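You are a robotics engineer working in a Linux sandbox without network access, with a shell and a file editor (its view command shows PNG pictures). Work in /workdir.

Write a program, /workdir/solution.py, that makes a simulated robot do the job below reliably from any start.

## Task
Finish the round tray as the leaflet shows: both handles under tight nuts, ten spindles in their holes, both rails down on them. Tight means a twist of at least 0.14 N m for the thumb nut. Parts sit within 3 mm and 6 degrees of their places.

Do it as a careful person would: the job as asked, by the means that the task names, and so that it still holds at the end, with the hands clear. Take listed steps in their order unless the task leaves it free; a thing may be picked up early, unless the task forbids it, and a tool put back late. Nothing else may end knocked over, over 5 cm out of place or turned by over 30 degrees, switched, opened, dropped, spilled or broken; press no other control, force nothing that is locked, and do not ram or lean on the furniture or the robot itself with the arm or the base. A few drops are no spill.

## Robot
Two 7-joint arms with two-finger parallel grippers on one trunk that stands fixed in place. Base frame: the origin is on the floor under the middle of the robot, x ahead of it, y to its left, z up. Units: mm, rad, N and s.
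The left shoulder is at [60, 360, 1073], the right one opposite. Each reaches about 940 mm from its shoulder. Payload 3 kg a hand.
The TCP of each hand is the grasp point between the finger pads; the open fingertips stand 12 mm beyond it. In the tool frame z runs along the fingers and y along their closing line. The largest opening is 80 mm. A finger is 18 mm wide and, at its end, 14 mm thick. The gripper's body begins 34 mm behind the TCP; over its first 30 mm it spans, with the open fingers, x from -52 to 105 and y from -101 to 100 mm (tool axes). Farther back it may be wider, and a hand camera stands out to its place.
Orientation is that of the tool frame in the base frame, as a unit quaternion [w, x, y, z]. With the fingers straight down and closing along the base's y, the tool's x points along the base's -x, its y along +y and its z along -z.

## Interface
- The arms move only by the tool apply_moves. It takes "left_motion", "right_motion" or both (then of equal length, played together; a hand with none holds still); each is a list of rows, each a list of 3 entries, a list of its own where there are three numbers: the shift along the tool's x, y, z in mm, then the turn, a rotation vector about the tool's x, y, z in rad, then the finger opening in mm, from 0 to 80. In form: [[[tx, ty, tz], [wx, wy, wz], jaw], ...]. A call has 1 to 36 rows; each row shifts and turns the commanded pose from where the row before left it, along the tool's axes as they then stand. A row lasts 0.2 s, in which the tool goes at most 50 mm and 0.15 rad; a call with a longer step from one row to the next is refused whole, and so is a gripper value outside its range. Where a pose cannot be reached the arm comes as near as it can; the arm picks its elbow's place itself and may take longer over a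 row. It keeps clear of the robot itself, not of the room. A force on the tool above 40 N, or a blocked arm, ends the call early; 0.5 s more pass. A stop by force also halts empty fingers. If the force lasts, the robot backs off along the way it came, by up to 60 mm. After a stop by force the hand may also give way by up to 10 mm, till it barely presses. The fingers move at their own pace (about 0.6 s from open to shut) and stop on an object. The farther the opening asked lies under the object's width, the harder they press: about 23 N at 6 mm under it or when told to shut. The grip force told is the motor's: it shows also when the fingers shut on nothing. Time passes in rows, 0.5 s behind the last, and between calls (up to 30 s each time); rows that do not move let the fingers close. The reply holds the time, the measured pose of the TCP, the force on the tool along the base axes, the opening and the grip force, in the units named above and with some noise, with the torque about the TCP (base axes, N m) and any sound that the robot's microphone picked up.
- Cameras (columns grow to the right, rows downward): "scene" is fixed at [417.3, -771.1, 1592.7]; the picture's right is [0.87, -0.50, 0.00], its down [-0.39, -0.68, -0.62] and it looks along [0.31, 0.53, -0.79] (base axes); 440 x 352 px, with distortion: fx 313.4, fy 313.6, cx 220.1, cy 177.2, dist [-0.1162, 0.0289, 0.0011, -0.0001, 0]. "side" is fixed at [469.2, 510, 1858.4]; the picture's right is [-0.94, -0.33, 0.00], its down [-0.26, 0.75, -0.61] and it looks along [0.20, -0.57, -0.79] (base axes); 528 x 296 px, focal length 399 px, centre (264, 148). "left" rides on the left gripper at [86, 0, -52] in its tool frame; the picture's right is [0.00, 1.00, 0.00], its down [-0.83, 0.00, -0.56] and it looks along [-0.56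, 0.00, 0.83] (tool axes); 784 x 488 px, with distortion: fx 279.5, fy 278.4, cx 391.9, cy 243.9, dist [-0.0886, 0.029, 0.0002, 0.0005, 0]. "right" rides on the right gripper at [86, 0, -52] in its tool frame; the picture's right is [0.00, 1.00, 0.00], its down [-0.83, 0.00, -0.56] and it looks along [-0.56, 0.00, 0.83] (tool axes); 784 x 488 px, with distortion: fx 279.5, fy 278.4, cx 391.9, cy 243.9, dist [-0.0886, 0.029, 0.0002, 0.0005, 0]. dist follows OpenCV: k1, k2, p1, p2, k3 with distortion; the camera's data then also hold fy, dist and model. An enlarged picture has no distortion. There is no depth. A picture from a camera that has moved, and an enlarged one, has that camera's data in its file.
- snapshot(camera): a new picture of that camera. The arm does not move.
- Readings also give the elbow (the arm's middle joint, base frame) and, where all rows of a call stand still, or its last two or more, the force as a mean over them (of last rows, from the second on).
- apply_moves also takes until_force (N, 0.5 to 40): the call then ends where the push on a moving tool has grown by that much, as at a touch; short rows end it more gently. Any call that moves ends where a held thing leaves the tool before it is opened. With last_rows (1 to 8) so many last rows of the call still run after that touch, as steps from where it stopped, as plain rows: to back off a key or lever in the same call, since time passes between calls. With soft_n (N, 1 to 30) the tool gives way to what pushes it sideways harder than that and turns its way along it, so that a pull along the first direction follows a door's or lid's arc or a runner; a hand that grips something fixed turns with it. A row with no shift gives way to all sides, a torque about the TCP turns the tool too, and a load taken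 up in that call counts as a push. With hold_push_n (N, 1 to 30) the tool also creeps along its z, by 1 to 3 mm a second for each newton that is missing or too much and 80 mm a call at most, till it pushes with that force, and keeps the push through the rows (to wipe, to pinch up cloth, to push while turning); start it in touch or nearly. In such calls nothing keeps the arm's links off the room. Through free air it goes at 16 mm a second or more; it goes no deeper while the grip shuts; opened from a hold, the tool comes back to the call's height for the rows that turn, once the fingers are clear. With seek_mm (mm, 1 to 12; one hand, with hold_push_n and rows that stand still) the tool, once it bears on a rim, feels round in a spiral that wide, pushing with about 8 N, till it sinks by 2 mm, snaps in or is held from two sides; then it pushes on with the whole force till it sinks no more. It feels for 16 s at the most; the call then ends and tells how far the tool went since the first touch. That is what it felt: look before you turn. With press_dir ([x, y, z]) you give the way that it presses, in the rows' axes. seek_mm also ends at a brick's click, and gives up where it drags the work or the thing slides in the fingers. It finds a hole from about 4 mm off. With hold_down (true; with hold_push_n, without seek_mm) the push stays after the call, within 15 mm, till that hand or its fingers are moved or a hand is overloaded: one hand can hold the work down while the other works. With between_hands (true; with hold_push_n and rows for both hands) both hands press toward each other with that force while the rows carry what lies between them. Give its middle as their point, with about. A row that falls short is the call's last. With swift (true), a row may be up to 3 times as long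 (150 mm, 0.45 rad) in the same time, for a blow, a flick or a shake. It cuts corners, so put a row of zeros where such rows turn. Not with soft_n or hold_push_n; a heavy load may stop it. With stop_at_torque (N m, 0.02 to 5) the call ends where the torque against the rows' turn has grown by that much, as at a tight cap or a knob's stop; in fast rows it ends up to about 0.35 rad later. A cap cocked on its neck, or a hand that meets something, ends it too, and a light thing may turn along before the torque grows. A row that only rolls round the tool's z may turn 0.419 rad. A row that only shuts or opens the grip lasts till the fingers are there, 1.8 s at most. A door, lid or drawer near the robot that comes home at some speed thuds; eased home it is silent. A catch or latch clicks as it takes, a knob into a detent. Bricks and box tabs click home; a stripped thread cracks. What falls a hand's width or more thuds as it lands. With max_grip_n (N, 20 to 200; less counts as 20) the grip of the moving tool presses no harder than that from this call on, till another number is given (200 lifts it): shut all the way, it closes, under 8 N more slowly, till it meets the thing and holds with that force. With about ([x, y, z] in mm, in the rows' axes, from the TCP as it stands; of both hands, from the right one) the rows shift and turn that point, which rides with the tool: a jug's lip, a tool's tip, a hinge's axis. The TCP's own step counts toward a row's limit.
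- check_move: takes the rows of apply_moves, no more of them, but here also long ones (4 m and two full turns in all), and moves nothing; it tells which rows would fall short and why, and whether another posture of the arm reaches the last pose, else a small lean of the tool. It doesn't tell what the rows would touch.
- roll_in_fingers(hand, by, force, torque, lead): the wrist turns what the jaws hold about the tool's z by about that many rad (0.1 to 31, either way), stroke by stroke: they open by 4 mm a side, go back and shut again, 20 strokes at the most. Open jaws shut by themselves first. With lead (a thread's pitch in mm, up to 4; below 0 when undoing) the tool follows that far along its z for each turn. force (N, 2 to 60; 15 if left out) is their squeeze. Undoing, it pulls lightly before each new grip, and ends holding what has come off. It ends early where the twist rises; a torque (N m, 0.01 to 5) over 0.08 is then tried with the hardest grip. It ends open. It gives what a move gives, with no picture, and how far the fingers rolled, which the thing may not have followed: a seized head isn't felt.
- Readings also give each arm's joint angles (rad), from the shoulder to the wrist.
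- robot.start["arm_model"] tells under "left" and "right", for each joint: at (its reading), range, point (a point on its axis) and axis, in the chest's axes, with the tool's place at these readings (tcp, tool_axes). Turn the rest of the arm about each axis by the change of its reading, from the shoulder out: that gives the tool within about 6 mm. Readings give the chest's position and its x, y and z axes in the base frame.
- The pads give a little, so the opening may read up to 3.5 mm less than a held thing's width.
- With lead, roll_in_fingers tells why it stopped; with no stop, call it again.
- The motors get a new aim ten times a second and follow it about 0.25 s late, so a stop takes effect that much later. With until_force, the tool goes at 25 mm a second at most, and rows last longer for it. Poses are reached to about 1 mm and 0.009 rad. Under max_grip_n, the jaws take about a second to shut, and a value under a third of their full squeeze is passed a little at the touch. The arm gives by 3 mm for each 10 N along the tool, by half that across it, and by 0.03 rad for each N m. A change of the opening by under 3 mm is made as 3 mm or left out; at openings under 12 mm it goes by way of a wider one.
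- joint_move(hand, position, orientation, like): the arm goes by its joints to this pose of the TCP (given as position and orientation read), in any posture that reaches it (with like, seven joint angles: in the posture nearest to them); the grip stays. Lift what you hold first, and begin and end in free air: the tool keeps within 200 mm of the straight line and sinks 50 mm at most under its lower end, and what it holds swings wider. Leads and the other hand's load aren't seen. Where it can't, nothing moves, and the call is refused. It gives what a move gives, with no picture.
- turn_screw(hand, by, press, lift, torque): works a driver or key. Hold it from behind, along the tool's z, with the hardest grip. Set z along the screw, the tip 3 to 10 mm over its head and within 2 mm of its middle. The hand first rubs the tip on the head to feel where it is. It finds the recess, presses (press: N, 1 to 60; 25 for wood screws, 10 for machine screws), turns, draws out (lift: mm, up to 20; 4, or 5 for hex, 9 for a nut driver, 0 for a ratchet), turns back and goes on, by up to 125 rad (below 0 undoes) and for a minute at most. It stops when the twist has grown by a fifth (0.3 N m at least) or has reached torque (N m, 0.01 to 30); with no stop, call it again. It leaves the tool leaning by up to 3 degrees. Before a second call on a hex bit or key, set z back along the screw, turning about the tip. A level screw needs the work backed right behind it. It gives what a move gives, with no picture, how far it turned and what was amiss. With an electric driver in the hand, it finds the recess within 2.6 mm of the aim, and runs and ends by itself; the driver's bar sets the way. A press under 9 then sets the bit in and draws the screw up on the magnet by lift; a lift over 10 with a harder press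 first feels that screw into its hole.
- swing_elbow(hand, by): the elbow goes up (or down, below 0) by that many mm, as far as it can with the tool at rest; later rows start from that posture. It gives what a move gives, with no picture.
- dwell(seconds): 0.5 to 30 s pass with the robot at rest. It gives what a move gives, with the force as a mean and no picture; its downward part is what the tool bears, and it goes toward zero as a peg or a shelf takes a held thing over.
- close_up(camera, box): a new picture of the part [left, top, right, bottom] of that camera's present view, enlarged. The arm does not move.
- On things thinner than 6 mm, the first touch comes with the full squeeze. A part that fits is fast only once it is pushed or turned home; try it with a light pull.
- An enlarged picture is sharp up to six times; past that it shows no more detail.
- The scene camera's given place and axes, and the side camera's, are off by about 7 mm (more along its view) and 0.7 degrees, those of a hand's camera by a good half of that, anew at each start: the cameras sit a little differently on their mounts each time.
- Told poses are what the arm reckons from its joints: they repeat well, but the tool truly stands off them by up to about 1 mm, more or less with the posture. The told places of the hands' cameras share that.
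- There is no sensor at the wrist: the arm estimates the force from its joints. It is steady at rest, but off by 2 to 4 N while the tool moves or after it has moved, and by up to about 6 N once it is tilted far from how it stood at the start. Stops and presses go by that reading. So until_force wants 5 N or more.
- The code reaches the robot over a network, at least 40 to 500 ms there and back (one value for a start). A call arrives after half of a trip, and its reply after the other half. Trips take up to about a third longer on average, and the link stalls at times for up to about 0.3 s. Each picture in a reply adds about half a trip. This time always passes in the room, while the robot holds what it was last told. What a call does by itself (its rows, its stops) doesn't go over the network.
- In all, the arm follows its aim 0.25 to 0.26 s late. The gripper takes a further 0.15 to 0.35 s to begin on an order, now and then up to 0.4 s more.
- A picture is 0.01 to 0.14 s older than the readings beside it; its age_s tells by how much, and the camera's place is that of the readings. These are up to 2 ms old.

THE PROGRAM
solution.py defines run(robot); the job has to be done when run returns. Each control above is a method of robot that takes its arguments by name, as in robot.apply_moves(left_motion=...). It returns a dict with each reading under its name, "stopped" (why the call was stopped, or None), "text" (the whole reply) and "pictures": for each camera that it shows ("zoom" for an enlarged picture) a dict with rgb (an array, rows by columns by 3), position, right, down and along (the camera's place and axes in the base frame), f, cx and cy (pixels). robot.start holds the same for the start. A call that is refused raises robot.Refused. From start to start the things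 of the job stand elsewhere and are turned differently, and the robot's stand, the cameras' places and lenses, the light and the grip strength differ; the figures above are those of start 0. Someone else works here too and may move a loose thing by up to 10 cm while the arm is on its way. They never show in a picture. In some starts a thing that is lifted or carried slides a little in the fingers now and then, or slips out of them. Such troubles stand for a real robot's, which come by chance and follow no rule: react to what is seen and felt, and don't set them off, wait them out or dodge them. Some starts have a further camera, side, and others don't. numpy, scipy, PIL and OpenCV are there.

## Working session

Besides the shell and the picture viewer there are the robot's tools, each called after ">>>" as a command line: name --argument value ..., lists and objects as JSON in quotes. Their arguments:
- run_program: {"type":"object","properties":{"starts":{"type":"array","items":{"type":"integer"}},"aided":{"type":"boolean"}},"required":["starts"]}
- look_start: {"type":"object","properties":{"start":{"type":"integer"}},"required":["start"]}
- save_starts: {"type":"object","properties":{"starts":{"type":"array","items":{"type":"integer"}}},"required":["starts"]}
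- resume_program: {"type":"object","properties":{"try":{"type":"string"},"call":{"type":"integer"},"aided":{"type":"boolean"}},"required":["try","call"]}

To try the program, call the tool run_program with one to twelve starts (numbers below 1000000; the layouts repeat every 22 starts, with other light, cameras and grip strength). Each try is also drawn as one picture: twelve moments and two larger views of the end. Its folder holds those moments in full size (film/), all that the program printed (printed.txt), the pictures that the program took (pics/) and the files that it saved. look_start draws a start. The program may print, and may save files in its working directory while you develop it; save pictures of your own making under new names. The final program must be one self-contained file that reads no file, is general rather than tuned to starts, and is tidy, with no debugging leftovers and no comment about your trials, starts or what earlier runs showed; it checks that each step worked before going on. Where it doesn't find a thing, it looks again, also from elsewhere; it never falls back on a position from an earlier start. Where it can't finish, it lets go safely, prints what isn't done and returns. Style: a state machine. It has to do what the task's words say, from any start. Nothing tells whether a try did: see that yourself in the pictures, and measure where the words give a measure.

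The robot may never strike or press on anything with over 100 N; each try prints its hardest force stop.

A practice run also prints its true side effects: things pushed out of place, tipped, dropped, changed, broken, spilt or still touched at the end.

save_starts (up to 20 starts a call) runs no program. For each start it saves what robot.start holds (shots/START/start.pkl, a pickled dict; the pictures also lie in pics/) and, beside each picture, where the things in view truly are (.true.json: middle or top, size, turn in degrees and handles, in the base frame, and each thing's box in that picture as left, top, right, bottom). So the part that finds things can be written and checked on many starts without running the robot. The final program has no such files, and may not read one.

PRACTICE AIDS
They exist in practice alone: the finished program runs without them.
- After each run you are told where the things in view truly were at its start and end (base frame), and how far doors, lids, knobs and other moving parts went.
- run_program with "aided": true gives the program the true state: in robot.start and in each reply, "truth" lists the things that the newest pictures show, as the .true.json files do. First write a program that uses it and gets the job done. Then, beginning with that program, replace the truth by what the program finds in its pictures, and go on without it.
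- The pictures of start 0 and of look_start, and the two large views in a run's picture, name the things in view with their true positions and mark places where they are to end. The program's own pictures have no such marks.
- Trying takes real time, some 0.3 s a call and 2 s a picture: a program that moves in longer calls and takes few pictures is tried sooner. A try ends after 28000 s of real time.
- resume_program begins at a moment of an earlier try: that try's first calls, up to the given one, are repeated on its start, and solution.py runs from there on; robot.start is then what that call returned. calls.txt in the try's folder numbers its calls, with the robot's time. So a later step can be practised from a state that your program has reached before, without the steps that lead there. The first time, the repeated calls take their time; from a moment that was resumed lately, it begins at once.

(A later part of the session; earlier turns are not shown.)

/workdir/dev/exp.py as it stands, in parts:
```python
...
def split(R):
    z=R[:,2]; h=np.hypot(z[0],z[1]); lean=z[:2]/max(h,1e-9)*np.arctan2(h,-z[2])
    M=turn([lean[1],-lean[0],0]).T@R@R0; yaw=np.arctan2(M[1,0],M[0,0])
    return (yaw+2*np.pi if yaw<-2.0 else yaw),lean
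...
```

```bash
cd /workdir; grep -E "^==|loose|plan|heard|thud" runs/043_start36/debug.txt | cut -c1-230 | tail -60; grep -E "^==|heard|thud" runs/043_start48/debug.txt | cut -c1-150 | grep -vE "CHOOSE|LIFT|CHECK" | tr '\n' '|' | cut -c1-2500
```

```text
== PARK_LEFT call 0 t0 cpu0  
== FIND_TRAY call 1 t3 cpu0  
== CALIBRATE call 5 t9 cpu1  
== SEARCH call 19 t34 cpu3  
   loose n(652,20,730) n(653,70,730) n(651,-30,730) n(653,120,730) s(813,-23,759) s(706,109,759) s(759,-22,759) s(815,42,759) s(817,107,759) s(868,-24,759) s(762,108,759) s(870,41,759) s(872,106,759) s(760,43,759) h(753,-608,730) 
== CHOOSE call 35 t81 cpu18  
   plan spindle cost 1.5 w15 [760.  43. 771.] y3.67 [0.16 0.09] -> near spindle 1 [ 641. -172.  791.] y1.88 [ 0.05 -0.17]
== PICK call 35 t81 cpu18 near spindle 1 try1
== SLIDE_HOLDER call 42 t100 cpu18 near spindle 1 try1
== LIFT call 45 t111 cpu18 near spindle 1 try1
== PLACE call 46 t113 cpu18 near spindle 1 try1
== CHECK call 60 t134 cpu18 near spindle 1 try1
== CHOOSE call 63 t137 cpu18 near spindle 1 try0
== SEARCH call 63 t137 cpu18 near spindle 2 try0
   loose s(700,-21,759) s(595,113,759) s(645,-19,759) s(703,44,759) s(705,109,759) s(755,-23,759) s(650,111,759) s(758,42,759) s(760,106,759) h(753,-608,730) h(751,-653,730) r(757,-534,730) r(759,-482,730) n(540,25,731) n(539,-26,
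== CHOOSE call 108 t225 cpu43 near spindle 2 try0
   plan spindle cost 3.4 w15 [760. 106. 771.] y3.93 [0.25 0.25] -> near spindle 2 [ 616. -217.  789.] y1.62 [ 0.02 -0.36]
== PICK call 108 t225 cpu44 near spindle 2 try1
== LIFT call 115 t241 cpu44 near spindle 2 try1
== PLACE call 116 t243 cpu44 near spindle 2 try1
== CHECK call 308 t463 cpu54 near spindle 2 try1
== CHOOSE call 311 t466 cpu54 near spindle 2 try0
   plan spindle cost 1.5 w15 [758.  42. 771.] y3.67 [0.1  0.06] -> near spindle 3 [ 608. -258.  789.] y1.58 [ 0.   -0.12]
== PICK call 311 t466 cpu54 near spindle 3 try1
== LIFT call 319 t483 cpu54 near spindle 3 try1
== PLACE call 320 t484 cpu54 near spindle 3 try1
== PARK_LEFT call 0 t0 cpu0  |== FIND_TRAY call 1 t2 cpu0  |== CALIBRATE call 5 t7 cpu1  |== SEARCH call 19 t34 cpu3  |== PICK call 35 t83 cpu17 near spindle 1 try1|== SLIDE_HOLDER call 42 t102 cpu17 near spindle 1 try1|== PLACE call 46 t114 cpu17 near spindle 1 try1|== SEARCH call 63 t140 cpu17 near spindle 2 try0|== PICK call 108 t233 cpu42 near spindle 2 try1|== PLACE call 116 t252 cpu42 near spindle 2 try1|== PICK call 133 t281 cpu43 near spindle 3 try1|== PLACE call 142 t300 cpu43 near spindle 3 try1|== PICK call 159 t327 cpu43 near spindle 4 try1|== PLACE call 168 t346 cpu43 near spindle 4 try1|== PICK call 185 t374 cpu44 near spindle 5 try1|== SEARCH call 188 t379 cpu44 near spindle 5 try1|== PICK call 244 t486 cpu64 near spindle 5 try2|== PLACE call 252 t508 cpu64 near spindle 5 try2|== PICK call 269 t534 cpu65 near rail try1|== PLACE call 278 t553 cpu65 near rail try1|
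```

```bash
cd /workdir; awk '/== PLACE call 116/,/== CHECK call 308/' runs/043_start36/debug.txt | cut -c1-190 | head -90; echo ...; awk '/== PICK call 185/,/== SEARCH call 188/' runs/043_start48/debug.txt | cut -c1-190
```

```text
== PLACE call 116 t243 cpu44 near spindle 2 try1
  #117 t245 apply n5 [760.2 105.1 862.8] y3.93 [0.25 0.26] f [ 1.3  0.3 -0.2] w 14.8 g26  
  #118 t251 apply n26 [ 615.9 -217.   863. ] y1.62 [ 0.02 -0.36] f [ 2.   0.5 -1.4] w 14.8 g26  
  #119 snapshot
  #120 close_up
     fit spindle-held v2 r2.5 0.97 [ 615.8 -216.5  851. ] d [-0.1  0.5  0.   0.   0.1 -0. ]
     fit tray v1 r4.0 1.00 [ 753.7 -260.   759.7] d [ 1.6 -0.4 -1.1 -0.   0.  -0.2]
       marks 1.00
  #121 t255 apply n14 [ 617.5 -217.4  811.8] y1.62 [ 0.02 -0.36] f [0.9 0.  0.6] w 14.8 g26  
  #122 snapshot
  #123 close_up
     fit spindle-held v2 r2.5 0.69 [ 618.  -217.1  800.1] d [ 0.2 -0.4 -0.1 -1.4 -0.1 -0. ]
     fit spindle-held v2 r2.5 0.62 [ 618.1 -219.4  800.1] d [ 0.2 -1.1 -0.1  0.4 -0.   0. ]
     fit spindle-held v2 r2.5 0.84 [ 618.  -217.8  800.1] d [ 0.3 -2.6 -0.2 -5.8 -0.3 -0. ]
     fit spindle-held v2 r2.5 0.58 [ 618.1 -218.2  800.3] d [ 0.2  1.5 -0.2  4.7  0.2  0. ]
     fit spindle-held v2 r2.5 0.62 [ 617.6 -214.8  800.5] d [-0.  -1.1 -0.1 -1.3 -0.   0. ]
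     fit spindle-held v2 r4.0 0.85 [ 617.8 -216.5  798.1] d [ 0.   0.2 -2.1 -0.7 -0.1 -0. ]
     fit spindle-held v2 r4.0 0.65 [ 618.  -218.   798.2] d [ 0.2 -1.3  1.  -8.5 -0.5  0.1]
     fit spindle-held v2 r4.0 0.66 [ 617.9 -217.4  797.3] d [ 0.2 -0.7  3.2 -9.2 -0.5  0. ]
     fit spindle-held v2 r4.0 0.56 [ 618.  -217.9  790.5] d [ 0.2 -1.2  0.4 -1.4 -0.  -0. ]
     fit spindle-held v2 r4.0 0.50 [ 617.8 -216.7  785.4] d [ 0.  -0.  -0.7  2.3  0.2 -0. ]
     fit spindle-held v2 r4.0 0.50 [ 617.6 -216.2  783. ] d [-0.1  0.5  0.9  3.9  0.2 -0.1]
     fit spindle-held v2 r4.0 0.69 [ 618.2 -217.9  802.4] d [ 0.4 -1.2 -2.7 -2.1 -0.2  0. ]
     fit spindle-held v2 r4.0 0.62 [ 617.3 -213.3  799.9] d [-0.2 -1.6 -0.2  0.7  0.   0.2]
     fit spindle-held v2 r4.0 0.52 [ 617.5 -213.8  795.8] d [-0.  -2.1 -1.3  2.7  0.5  0.2]
     fit spindle-held v2 r4.0 0.77 [ 617.7 -215.4  796.5] d [ 0.2 -3.7  2.3 -2.  -0.1 -0. ]
     fit spindle-held v2 r4.0 0.74 [ 617.6 -214.8  795.6] d [ 0.1 -3.1  5.5 -2.7 -0.1 -0. ]
     fit spindle-held v2 r4.0 0.54 [ 617.2 -213.5  787. ] d [-0.3 -1.8  0.8 -0.9  0.2  0.2]
     fit spindle-held v2 r4.0 0.53 [ 617.3 -214.4  782.3] d [-0.3 -2.7  0.1 -1.9 -0.2  0.4]
     fit spindle-held v2 r4.0 0.59 [ 617.6 -213.1  804.4] d [ 0.  -1.4 -0.7 -3.4 -0.2 -0.1]
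     fit spindle-held v2 r4.0 0.59 [ 618.2 -220.6  801.7] d [ 0.2  1.1  1.5 -5.6 -0.3  0.1]
     fit spindle-held v2 r4.0 0.53 [ 618.5 -220.5  796.3] d [ 0.4  1.2 -0.9 -0.5 -0.1  0.2]
     fit spindle-held v2 r4.0 0.52 [ 618.6 -220.2  793.7] d [ 0.5  1.5 -0.4  2.9  0.1  0.1]
     fit spindle-held v2 r4.0 0.53 [ 618.3 -219.   789.2] d [ 0.2  2.7 -1.   5.3  0.2  0.1]
     fit spindle-held v2 r4.0 0.52 [ 618.  -217.9  786.2] d [-0.   3.7  0.   5.8  0.3  0. ]
     fit spindle-held v2 r4.0 0.53 [ 617.8 -216.9  782.3] d [-0.2  4.8  0.1  7.8  0.3 -0.1]
     fit spindle-held v2 r4.0 0.54 [ 618.4 -222.5  804.4] d [ 0.3 -0.9 -0.8 -3.5 -0.2  0.1]
     fit tray v1 r2.0 0.99 [ 754.2 -260.1  760.3] d [ 0.5 -0.  -0.6 -0.   0.  -0.1]
       marks 1.00
     fit tray v1 r2.0 1.00 [ 617.8 -216.7  760.3] d [-0.1  0.1  0.  -0.  -0.  -0. ]
  #124 t258 apply n5 [ 618.1 -215.7  803.3] y1.61 [ 0.02 -0.38] f [ 1.6  0.8 -0.5] w 14.8 g26  
  #125 t260 apply n11 [ 617.8 -215.4  801. ] y1.61 [ 0.02 -0.38] f [1.4 0.4 0.1] w 14.8 g26 STOP stopped in row 6 (right hand): the force on the tool changed by as much as was asked; the com
  #126 snapshot
  #127 close_up
     fit spindle-held v2 r2.5 0.94 [ 618.3 -216.   789.1] d [-0.   0.2  0.  -0.   0.  -0. ]
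  #128 t262 apply n2 [ 617.7 -215.5  803.3] y1.61 [ 0.02 -0.38] f [ 0.5  0.8 -0.9] w 14.8 g26  
  #129 t263 apply n5 [ 617.6 -216.   811.6] y1.61 [ 0.02 -0.4 ] f [ 2.3  1.1 -2.7] w 14.8 g26  
  #130 snapshot
  #131 close_up
     fit spindle-held v2 r2.5 0.84 [ 618.1 -216.6  799.7] d [-0.  -0.1 -0.  -0.   0.  -0. ]
     fit spindle-held v2 r2.5 0.57 [ 618.2 -218.3  799.9] d [ 0.  -0.2 -0.  -0.4 -0.   0. ]
     fit spindle-held v2 r2.5 0.88 [ 618.1 -216.6  799.7] d [ 0.1 -1.6  0.  -7.2 -0.3  0. ]
     fit spindle-held v2 r2.5 0.31 [ 618.5 -219.4  800.2] d [ 0.3  0.2 -0.1  1.2  0.   0. ]
     fit spindle-held v2 r2.5 0.68 [ 617.9 -213.7  799.8] d [-0.1 -0.2 -0.  -2.3 -0.   0.1]
     fit spindle-held v2 r4.0 0.78 [ 618.  -216.   798.6] d [-0.1  0.6 -1.1 -1.1 -0.  -0.1]
     fit spindle-held v2 r4.0 0.81 [ 617.9 -215.3  797.4] d [-0.2  1.3  0.8 -2.5 -0.1 -0. ]
     fit spindle-held v2 r4.0 0.76 [ 617.8 -216.2  795. ] d [-0.2  0.3  1.3  5.   0.2 -0. ]
     fit spindle-held v2 r4.0 0.44 [ 618.2 -217.3  789.3] d [ 0.1 -0.7 -0.4  0.7  0.  -0.1]
     fit spindle-held v2 r4.0 0.47 [ 618.  -216.5  786.2] d [-0.1  0.1  0.5  1.9  0.1 -0.1]
     fit spindle-held v2 r4.0 0.50 [ 617.7 -215.5  782.8] d [-0.4  1.1  1.1  3.   0.2  0. ]
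     fit spindle-held v2 r4.0 0.67 [ 618.3 -217.1  803.1] d [ 0.2 -0.5 -1.6 -3.7 -0.2  0.1]
     fit spindle-held v2 r4.0 0.53 [ 617.6 -212.4  799.6] d [-0.3 -0.8 -0.  -1.4 -0.   0.1]
     fit spindle-held v2 r4.0 0.82 [ 617.9 -214.9  796.8] d [-0.  -3.3  0.1 -3.  -0.1  0. ]
     fit spindle-held v2 r4.0 0.78 [ 617.8 -214.6  796.3] d [-0.  -3.   2.7 -3.4 -0.1  0. ]
     fit spindle-held v2 r4.0 0.78 [ 617.8 -214.   795.5] d [-0.1 -2.5  5.8 -4.  -0.1 -0. ]
     fit spindle-held v2 r4.0 0.51 [ 617.7 -215.1  786.4] d [-0.1 -3.5  0.7 -3.5 -0.1  0.2]
     fit spindle-held v2 r4.0 0.48 [ 617.7 -215.   783.3] d [-0.2 -3.4  1.6 -0.1  0.1  0.1]
     fit spindle-held v2 r4.0 0.65 [ 617.8 -213.2  804.2] d [-0.1 -1.6 -0.5 -3.1 -0.1 -0. ]
     fit spindle-held v2 r4.0 0.47 [ 618.9 -221.   799.4] d [ 0.7  0.5 -0.3  2.3 -0.1  0.3]
     fit spindle-held v2 r4.0 0.49 [ 618.9 -220.5  797.1] d [ 0.6  1.1  0.4  2.  -0.   0.3]
     fit spindle-held v2 r4.0 0.48 [ 618.8 -219.6  793.1] d [ 0.5  2.  -0.5  4.   0.1  0.2]
     fit spindle-held v2 r4.0 0.43 [ 618.4 -218.3  789.6] d [ 0.1  3.2 -0.1  4.4  0.2  0.2]
     fit spindle-held v2 r4.0 0.46 [ 618.1 -217.1  785.4] d [-0.2  4.4 -0.3  6.3  0.2 -0. ]
     fit spindle-held v2 r4.0 0.52 [ 617.9 -215.8  779.6] d [-0.4  5.7 -2.1  8.9  0.4  0.1]
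     fit spindle-held v2 r4.0 0.97 [ 618.4 -218.8  803.2] d [ 0.1  2.7 -1.4  3.4  0.1  0.1]
     fit tray v1 r2.0 0.97 [ 754.4 -259.9  760.3] d [ 0.3  0.1 -0.6 -0.   0.   0. ]
       marks 1.00
     fit tray v1 r2.0 1.00 [ 617.9 -216.7  760.3] d [-0.1 -0.   0.   0.   0.  -0. ]
  #132 t267 apply n6 [ 617.5 -213.1  798.8] y1.61 [ 0.01 -0.45] f [ 1.8  1.2 -0.8] w 14.8 g26  
  #133 t269 apply n10 [ 617.7 -213.7  791.4] y1.61 [ 0.01 -0.45] f [1.3 0.4 0.8] w 14.8 g26 STOP stopped in row 9 (right hand): the force on the tool changed by as much as was asked; the com
  #134 snapshot
  #135 close_up
     fit spindle-held v2 r2.5 1.00 [ 618.3 -217.1  783.5] d [-0.  -0.  -0.  -0.3 -0.   0. ]
  #136 t271 apply n4 [ 617.9 -213.9  799.2] y1.61 [ 0.01 -0.45] f [ 2.5  0.6 -1.7] w 14.8 g27  
  #137 t273 apply n5 [ 617.1 -212.4  808.9] y1.61 [ 0.02 -0.44] f [ 2.1 -0.1 -1.8] w 14.8 g26  
  #138 snapshot
  #139 close_up
     fit spindle-held v2 r2.5 0.99 [ 617.7 -215.7  800.5] d [-0.   0.1 -0.   0.2  0.   0. ]
     fit tray v1 r2.0 0.99 [ 754.  -259.9  760.4] d [-0.2 -0.  -0.5  0.  -0.  -0. ]
       marks 1.00
...
== PICK call 185 t374 cpu44 near spindle 5 try1
  #186 t376 apply n2 [ 619.1 -303.5  867.1] y1.49 [-0.01 -0.11] f [0.  1.1 0.4] w 28.3   
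  #187 t379 apply n14 [762.3 -29.7 867.8] y2.09 [0. 0.] f [-1.6 -0.4  0. ] w 28.3   
  #188 snapshot
     fit spindle v1 r4.0 0.44 [765.3 -30.1 758.4] d [ 1.3 -0.1 -0.  -0.   0.  -0. ]
     fit spindle v1 r2.0 0.45 [765.3 -30.  758.4] d [ 1.3 -0.1 -0.  -0.   0.  -0. ]
     fit spindle v1 r7.0 0.47 [765.3 -30.  758.4] d [ 1.3 -0.1 -0.  -0.   0.  -0. ]
== SEARCH call 188 t379 cpu44 near spindle 5 try1
```

```bash
cd /workdir; awk '/== PLACE call 116/,/== CHECK call 308/' runs/043_start36/debug.txt | python3 -c "
import sys,re
best=None
for l in sys.stdin:
    if '-held' in l:
        sh=float(l.split()[4])
        if best is None or sh>best[0]+0.05: best=(sh,l)
        continue
    if best: print(best[1].rstrip()[9:130]); best=None
    if 'apply' in l: print(re.sub(r'STOP.*','STOP',l.rstrip())[:130])
" | sed -n 12,110p; cat /tmp/v.py
```

```text
  #132 t267 apply n6 [ 617.5 -213.1  798.8] y1.61 [ 0.01 -0.45] f [ 1.8  1.2 -0.8] w 14.8 g26
  #133 t269 apply n10 [ 617.7 -213.7  791.4] y1.61 [ 0.01 -0.45] f [1.3 0.4 0.8] w 14.8 g26 STOP
spindle-held v2 r2.5 1.00 [ 618.3 -217.1  783.5] d [-0.  -0.  -0.  -0.3 -0.   0. ]
  #136 t271 apply n4 [ 617.9 -213.9  799.2] y1.61 [ 0.01 -0.45] f [ 2.5  0.6 -1.7] w 14.8 g27
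  #137 t273 apply n5 [ 617.1 -212.4  808.9] y1.61 [ 0.02 -0.44] f [ 2.1 -0.1 -1.8] w 14.8 g26
spindle-held v2 r2.5 0.99 [ 617.7 -215.7  800.5] d [-0.   0.1 -0.   0.2  0.   0. ]
  #140 t275 apply n5 [ 617.5 -212.9  800.5] y1.61 [ 0.02 -0.44] f [ 1.9 -1.7  3.2] w 14.8 g26
  #141 t278 apply n11 [ 617.8 -211.8  791.7] y1.61 [ 0.02 -0.45] f [ 1.  -0.1  0. ] w 14.8 g26 STOP
spindle-held v2 r2.5 0.99 [ 618.4 -215.7  783.7] d [ 0.  -0.3  0.1 -1.3 -0.1  0. ]
  #144 t280 apply n4 [ 617.1 -211.2  799.3] y1.61 [ 0.01 -0.44] f [ 2.3  0.9 -1.6] w 14.8 g26
  #145 t282 apply n5 [ 616.8 -212.9  809.1] y1.61 [ 0.02 -0.42] f [ 1.   1.  -1.5] w 14.8 g26
spindle-held v2 r2.5 0.95 [ 617.6 -216.2  800.8] d [-0.   0.  -0.   0.1 -0.  -0. ]
  #148 t284 apply n5 [ 617.3 -212.4  799.3] y1.61 [ 0.02 -0.42] f [ 1.7  0.9 -0.1] w 14.8 g26
  #149 t287 apply n10 [ 617.6 -212.3  791.6] y1.60 [ 0.01 -0.43] f [1.5 0.7 0.4] w 14.8 g26 STOP
spindle-held v2 r2.5 0.99 [ 618.4 -215.7  783.2] d [-0.  0. -0. -0. -0.  0.]
  #152 t289 apply n4 [ 617.3 -212.5  798.8] y1.60 [ 0.01 -0.42] f [ 1.4 -0.1 -1.8] w 14.8 g26
  #153 t291 apply n5 [ 617.3 -211.2  808.4] y1.61 [ 0.01 -0.43] f [ 1.1  0.  -1.8] w 14.8 g26
spindle-held v2 r2.5 0.95 [ 617.7 -214.6  800.1] d [-0.   0.  -0.   0.3  0.  -0. ]
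  #156 t293 apply n5 [ 617.1 -211.3  800.1] y1.60 [ 0.01 -0.43] f [ 4.1 -1.5  1.1] w 14.8 g26
  #157 t296 apply n11 [ 616.9 -210.8  791.4] y1.60 [ 0.01 -0.43] f [ 1.8 -0.2  0.4] w 14.8 g26 STOP
spindle-held v2 r2.5 0.99 [ 617.5 -214.4  783.2] d [ 0.  -0.2  0.  -0.7 -0.   0. ]
  #160 t298 apply n5 [ 616.  -210.7  799.4] y1.60 [ 0.01 -0.43] f [ 1.5  0.6 -1.9] w 14.8 g26
  #161 t300 apply n5 [ 617.2 -210.5  808.1] y1.60 [ 0.02 -0.43] f [ 1.6  0.5 -2.3] w 14.8 g26
spindle-held v2 r2.5 0.96 [ 617.9 -214.   799.9] d [-0.   0.1 -0.   0.1 -0.   0. ]
  #164 t302 apply n5 [ 617.  -210.8  800.6] y1.60 [ 0.01 -0.42] f [1.2 0.  1.2] w 14.8 g26
  #165 t304 apply n11 [ 617.  -210.6  800.8] y1.60 [ 0.01 -0.42] f [1.5 0.2 0.8] w 14.8 g25 STOP
spindle-held v2 r2.5 0.95 [ 617.6 -213.9  792.5] d [-0.   0.  -0.  -0.1 -0.   0. ]
  #168 t305 apply n1 [ 617.  -210.6  800.8] y1.60 [ 0.01 -0.42] f [ 0.7 -0.2  3.4] w 14.8 g26
  #169 t307 apply n4 [ 617.4 -211.4  859.2] y1.60 [ 0.01 -0.42] f [ 2.4  0.8 -2.2] w 14.8 g26
  #170 t308 apply n4 [ 617.3 -210.4  859.4] y1.60 [ 0.01 -0.42] f [ 1.8  0.3 -1.6] w 14.8 g26
spindle-held v2 r2.5 0.99 [ 617.8 -213.7  850.9] d [-0.  -0.  -0.  -0.2 -0.  -0. ]
  #173 t312 apply n14 [ 616.9 -210.7  807.9] y1.60 [ 0.01 -0.42] f [0.7 0.5 0.5] w 14.8 g26
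spindle-held v2 r2.5 0.97 [ 617.3 -213.9  799.8] d [ 0.1  0.  -0.   0.1 -0.   0. ]
  #176 t315 apply n5 [ 616.7 -210.7  799.5] y1.60 [ 0.01 -0.42] f [0.6 1.3 0.3] w 14.8 g26
  #177 t318 apply n10 [ 616.5 -210.6  791.5] y1.60 [ 0.01 -0.42] f [ 1.5 -0.4 -0.3] w 14.8 g26 STOP
spindle-held v2 r2.5 0.96 [ 617.  -214.3  783.2] d [-0.1 -0.1  0.  -0.4 -0.  -0. ]
  #180 t320 apply n5 [ 615.9 -210.4  799.9] y1.60 [ 0.01 -0.42] f [ 1.7  0.4 -0.4] w 14.8 g26
  #181 t322 apply n5 [ 616.  -210.2  808.8] y1.61 [ 0.   -0.41] f [ 0.9  0.9 -2.5] w 14.8 g26
spindle-held v2 r2.5 0.93 [ 616.5 -213.4  800.3] d [-0.  0. -0.  0.  0.  0.]
  #184 t324 apply n5 [ 616.1 -210.4  799.3] y1.60 [ 0.01 -0.41] f [2.5 0.5 0.2] w 14.8 g26
  #185 t327 apply n10 [ 616.3 -210.   791.7] y1.60 [ 0.01 -0.41] f [2.  1.3 0.3] w 14.8 g26 STOP
spindle-held v2 r2.5 0.97 [ 616.8 -213.4  782.9] d [ 0.  -0.  -0.  -0.2 -0.   0. ]
  #188 t329 apply n5 [ 616.2 -210.   798.9] y1.60 [ 0.01 -0.41] f [ 1.5  1.4 -1.5] w 14.8 g26
  #189 t331 apply n5 [ 616.5 -209.   808.7] y1.60 [ 0.   -0.41] f [ 1.2  0.4 -2.3] w 14.8 g26
spindle-held v2 r2.5 0.93 [ 617.2 -212.5  800.1] d [-0.1  0.  -0.   0.1  0.  -0. ]
  #192 t333 apply n5 [ 617.1 -207.1  801.8] y1.60 [ 0.01 -0.41] f [1.4 0.5 0. ] w 14.8 g26 STOP
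spindle-held v2 r2.5 0.91 [ 617.6 -210.4  793.3] d [ 0.1  0.1 -0.  -0.1  0.   0. ]
  #195 t334 apply n2 [ 617.2 -207.1  801.8] y1.59 [ 0.   -0.41] f [ 0.  -0.4  4.5] w 14.8 g26
  #196 t336 apply n5 [ 617.  -210.   807.6] y1.59 [ 0.   -0.41] f [ 1.   0.5 -2. ] w 14.8 g26
spindle-held v2 r2.5 0.90 [ 617.6 -213.2  799.5] d [ 0.  0. -0. -0.  0.  0.]
  #199 t338 apply n5 [ 616.5 -210.4  799.1] y1.60 [ 0.01 -0.4 ] f [ 1.1  0.9 -0.3] w 14.8 g26
  #200 t342 apply n10 [ 616.9 -210.4  791.4] y1.60 [ 0.01 -0.4 ] f [1.9 0.3 0.2] w 14.8 g26 STOP
spindle-held v2 r2.5 0.96 [ 617.6 -213.5  783.1] d [ 0.  0. -0. -0.  0.  0.]
  #203 t344 apply n5 [ 617.  -210.5  800.2] y1.60 [ 0.01 -0.4 ] f [ 1.5  1.3 -3.3] w 14.8 g26
  #204 t345 apply n5 [ 616.3 -209.2  809. ] y1.60 [ 0.01 -0.4 ] f [ 1.8  0.2 -2.4] w 14.8 g26
spindle-held v2 r2.5 0.91 [ 617.1 -212.7  800.4] d [ 0.   0.  -0.   0.1  0.   0. ]
  #207 t348 apply n5 [ 615.8 -209.5  800.3] y1.60 [ 0.01 -0.41] f [ 2.9 -0.8  1.1] w 14.8 g26
  #208 t351 apply n11 [ 615.8 -209.8  791.3] y1.60 [ 0.01 -0.41] f [1.5 0.2 0.6] w 14.8 g26 STOP
spindle-held v2 r2.5 1.00 [ 616.5 -213.   782.8] d [ 0.  -0.  -0.  -0.3 -0.   0. ]
  #211 t353 apply n5 [ 615.6 -209.3  799.9] y1.60 [ 0.   -0.41] f [ 2.8  0.7 -1.4] w 14.8 g26
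  #212 t355 apply n5 [ 616.2 -209.2  808.8] y1.60 [ 0.   -0.41] f [ 0.9 -0.1 -2.8] w 14.8 g26
spindle-held v2 r2.5 0.94 [ 616.9 -212.2  800.4] d [-0.1  0.  -0.  -0.  -0.  -0. ]
  #215 t357 apply n5 [ 616.9 -209.1  800.5] y1.59 [ 0.  -0.4] f [-0.2  0.7  2.6] w 14.8 g26
  #216 t358 apply n11 [ 616.9 -209.1  800.5] y1.59 [ 0.01 -0.4 ] f [0.9 1.  0.3] w 14.8 g26 STOP
spindle-held v2 r2.5 0.95 [ 617.1 -212.   792.1] d [ 0.   0.  -0.  -0.1  0.   0. ]
  #219 t360 apply n1 [ 616.9 -209.   800.4] y1.59 [ 0.01 -0.4 ] f [ 1.3 -0.9  2.7] w 14.8 g26
  #220 t361 apply n4 [ 616.9 -208.3  859.9] y1.60 [ 0.01 -0.4 ] f [ 0.8  0.8 -2. ] w 14.8 g26
  #221 t363 apply n4 [ 616.1 -208.4  860.1] y1.59 [ 0.01 -0.4 ] f [ 1.5  1.  -1.1] w 14.8 g25
spindle-held v2 r2.5 0.95 [ 616.5 -211.5  851.4] d [-0.  -0.  -0.  -0.1  0.   0. ]
  #224 t367 apply n14 [ 616.2 -208.3  808.4] y1.60 [ 0.01 -0.4 ] f [ 1.5 -0.8  0.5] w 14.8 g26
spindle-held v2 r2.5 0.95 [ 616.7 -211.7  799.7] d [ 0.   0.1 -0.   0.   0.   0. ]
  #227 t369 apply n5 [ 616.4 -209.   799.6] y1.59 [ 0.01 -0.4 ] f [1.5 0.1 0.9] w 14.8 g26
  #228 t372 apply n10 [ 616.3 -209.6  791.3] y1.60 [ 0.01 -0.4 ] f [ 1.3 -0.7  0.6] w 14.8 g26 STOP
spindle-held v2 r2.5 1.00 [ 616.7 -212.5  782.6] d [-0.  -0.2 -0.  -0.2  0.   0. ]
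  #231 t374 apply n5 [ 616.3 -208.9  800.1] y1.60 [ 0.01 -0.4 ] f [ 1.4  0.1 -1.7] w 14.8 g26
  #232 t376 apply n5 [ 616.2 -209.   808.7] y1.60 [ 0.01 -0.4 ] f [ 1.4  0.2 -1.3] w 14.8 g26
spindle-held v2 r2.5 0.92 [ 616.7 -212.2  800. ] d [ 0.   0.1 -0.  -0.   0.   0. ]
  #235 t378 apply n5 [ 616.  -208.5  800.1] y1.59 [ 0.01 -0.4 ] f [ 1.3 -0.1  0.1] w 14.8 g27
  #236 t381 apply n11 [ 615.7 -208.9  791.4] y1.60 [ 0.01 -0.4 ] f [1.1 0.3 0.6] w 14.8 g26 STOP
spindle-held v2 r2.5 1.00 [ 616.2 -211.5  782.5] d [-0.  -0.1 -0.  -0.1 -0.   0. ]
  #239 t384 apply n5 [ 615.8 -208.3  800.2] y1.60 [ 0.01 -0.4 ] f [ 1.4  0.3 -2.1] w 14.8 g26
  #240 t385 apply n5 [ 616.3 -208.1  809. ] y1.59 [ 0.  -0.4] f [ 1.9  0.7 -2.3] w 14.8 g26
spindle-held v2 r2.5 0.90 [ 616.9 -211.3  800.1] d [ 0.   0.1 -0.   0.   0.   0. ]
  #243 t388 apply n5 [ 616.8 -206.5  801.8] y1.59 [ 0.  -0.4] f [ 0.8  0.5 -0.1] w 14.8 g26 STOP
spindle-held v2 r2.5 0.96 [ 617.1 -209.5  793. ] d [-0.   0.  -0.   0.1  0.   0. ]
  #246 t389 apply n1 [ 616.9 -206.5  801.7] y1.59 [ 0.  -0.4] f [-0.4 -0.3  4.2] w 14.8 g26
  #247 t391 apply n5 [ 616.4 -207.9  807.9] y1.59 [ 0.  -0.4] f [ 2.4  0.3 -1.2] w 14.8 g26
spindle-held v2 r2.5 0.93 [ 617.  -210.9  799.5] d [-0.   0.1 -0.  -0.2  0.   0. ]
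  #250 t393 apply n5 [ 616.4 -208.9  800. ] y1.59 [ 0.  -0.4] f [1.5 1.4 0.1] w 14.8 g26
  #251 t396 apply n10 [ 616.6 -209.   790.9] y1.59 [ 0.01 -0.39] f [ 1.3  1.2 -0.6] w 14.8 g26 STOP
spindle-held v2 r2.5 1.00 [ 617.  -211.6  782.4] d [ 0.  0. -0.  0.  0.  0.]
  #254 t398 apply n5 [ 616.7 -208.8  800.6] y1.59 [ 0.01 -0.39] f [ 1.7  0.4 -2.2] w 14.8 g26
  #255 t400 apply n5 [ 615.8 -207.6  809.3] y1.59 [ 0.01 -0.39] f [ 1.5  0.5 -2. ] w 14.8 g26
spindle-held v2 r2.5 0.92 [ 616.5 -210.5  800.5] d [-0.   0.  -0.   0.1  0.   0. ]
  #258 t402 apply n5 [ 615.5 -208.1  800.4] y1.59 [ 0.01 -0.4 ] f [2.  0.8 0.8] w 14.8 g26
  #259 t405 apply n11 [ 615.4 -207.9  791.1] y1.59 [ 0.01 -0.4 ] f [ 2.2 -0.1  0.9] w 14.8 g26 STOP
spindle-held v2 r2.5 1.00 [ 615.9 -210.8  782.3] d [ 0.  -0.  -0.  -0.3 -0.   0. ]
  #262 t407 apply n5 [ 614.7 -207.7  800.1] y1.59 [ 0.  -0.4] f [ 2.6 -0.1 -2.4] w 14.8 g26
  #263 t409 apply n5 [ 616.  -207.2  808.7] y1.59 [ 0.  -0.4] f [ 0.9 -0.3 -1.9] w 14.8 g26
import sys
exec(open('/workdir/dev/off.py').read())
run=sys.argv[1]; calls=list(map(int,sys.argv[2:])); P=run_pics(run)
ims=[cv2.imread(P[c]) for c in calls]; ims=[cv2.resize(i,(784,488)) for i in ims]
if len(ims)%2: ims.append(0*ims[0])
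cv2.imwrite('/tmp/a.png',np.vstack([np.hstack(ims[i:i+2]) for i in range(0,len(ims),2)]))
```

```bash
cd /workdir; python3 /tmp/v.py 043_start36 120 123 127 131 135 139
```

```text
(no output)
```

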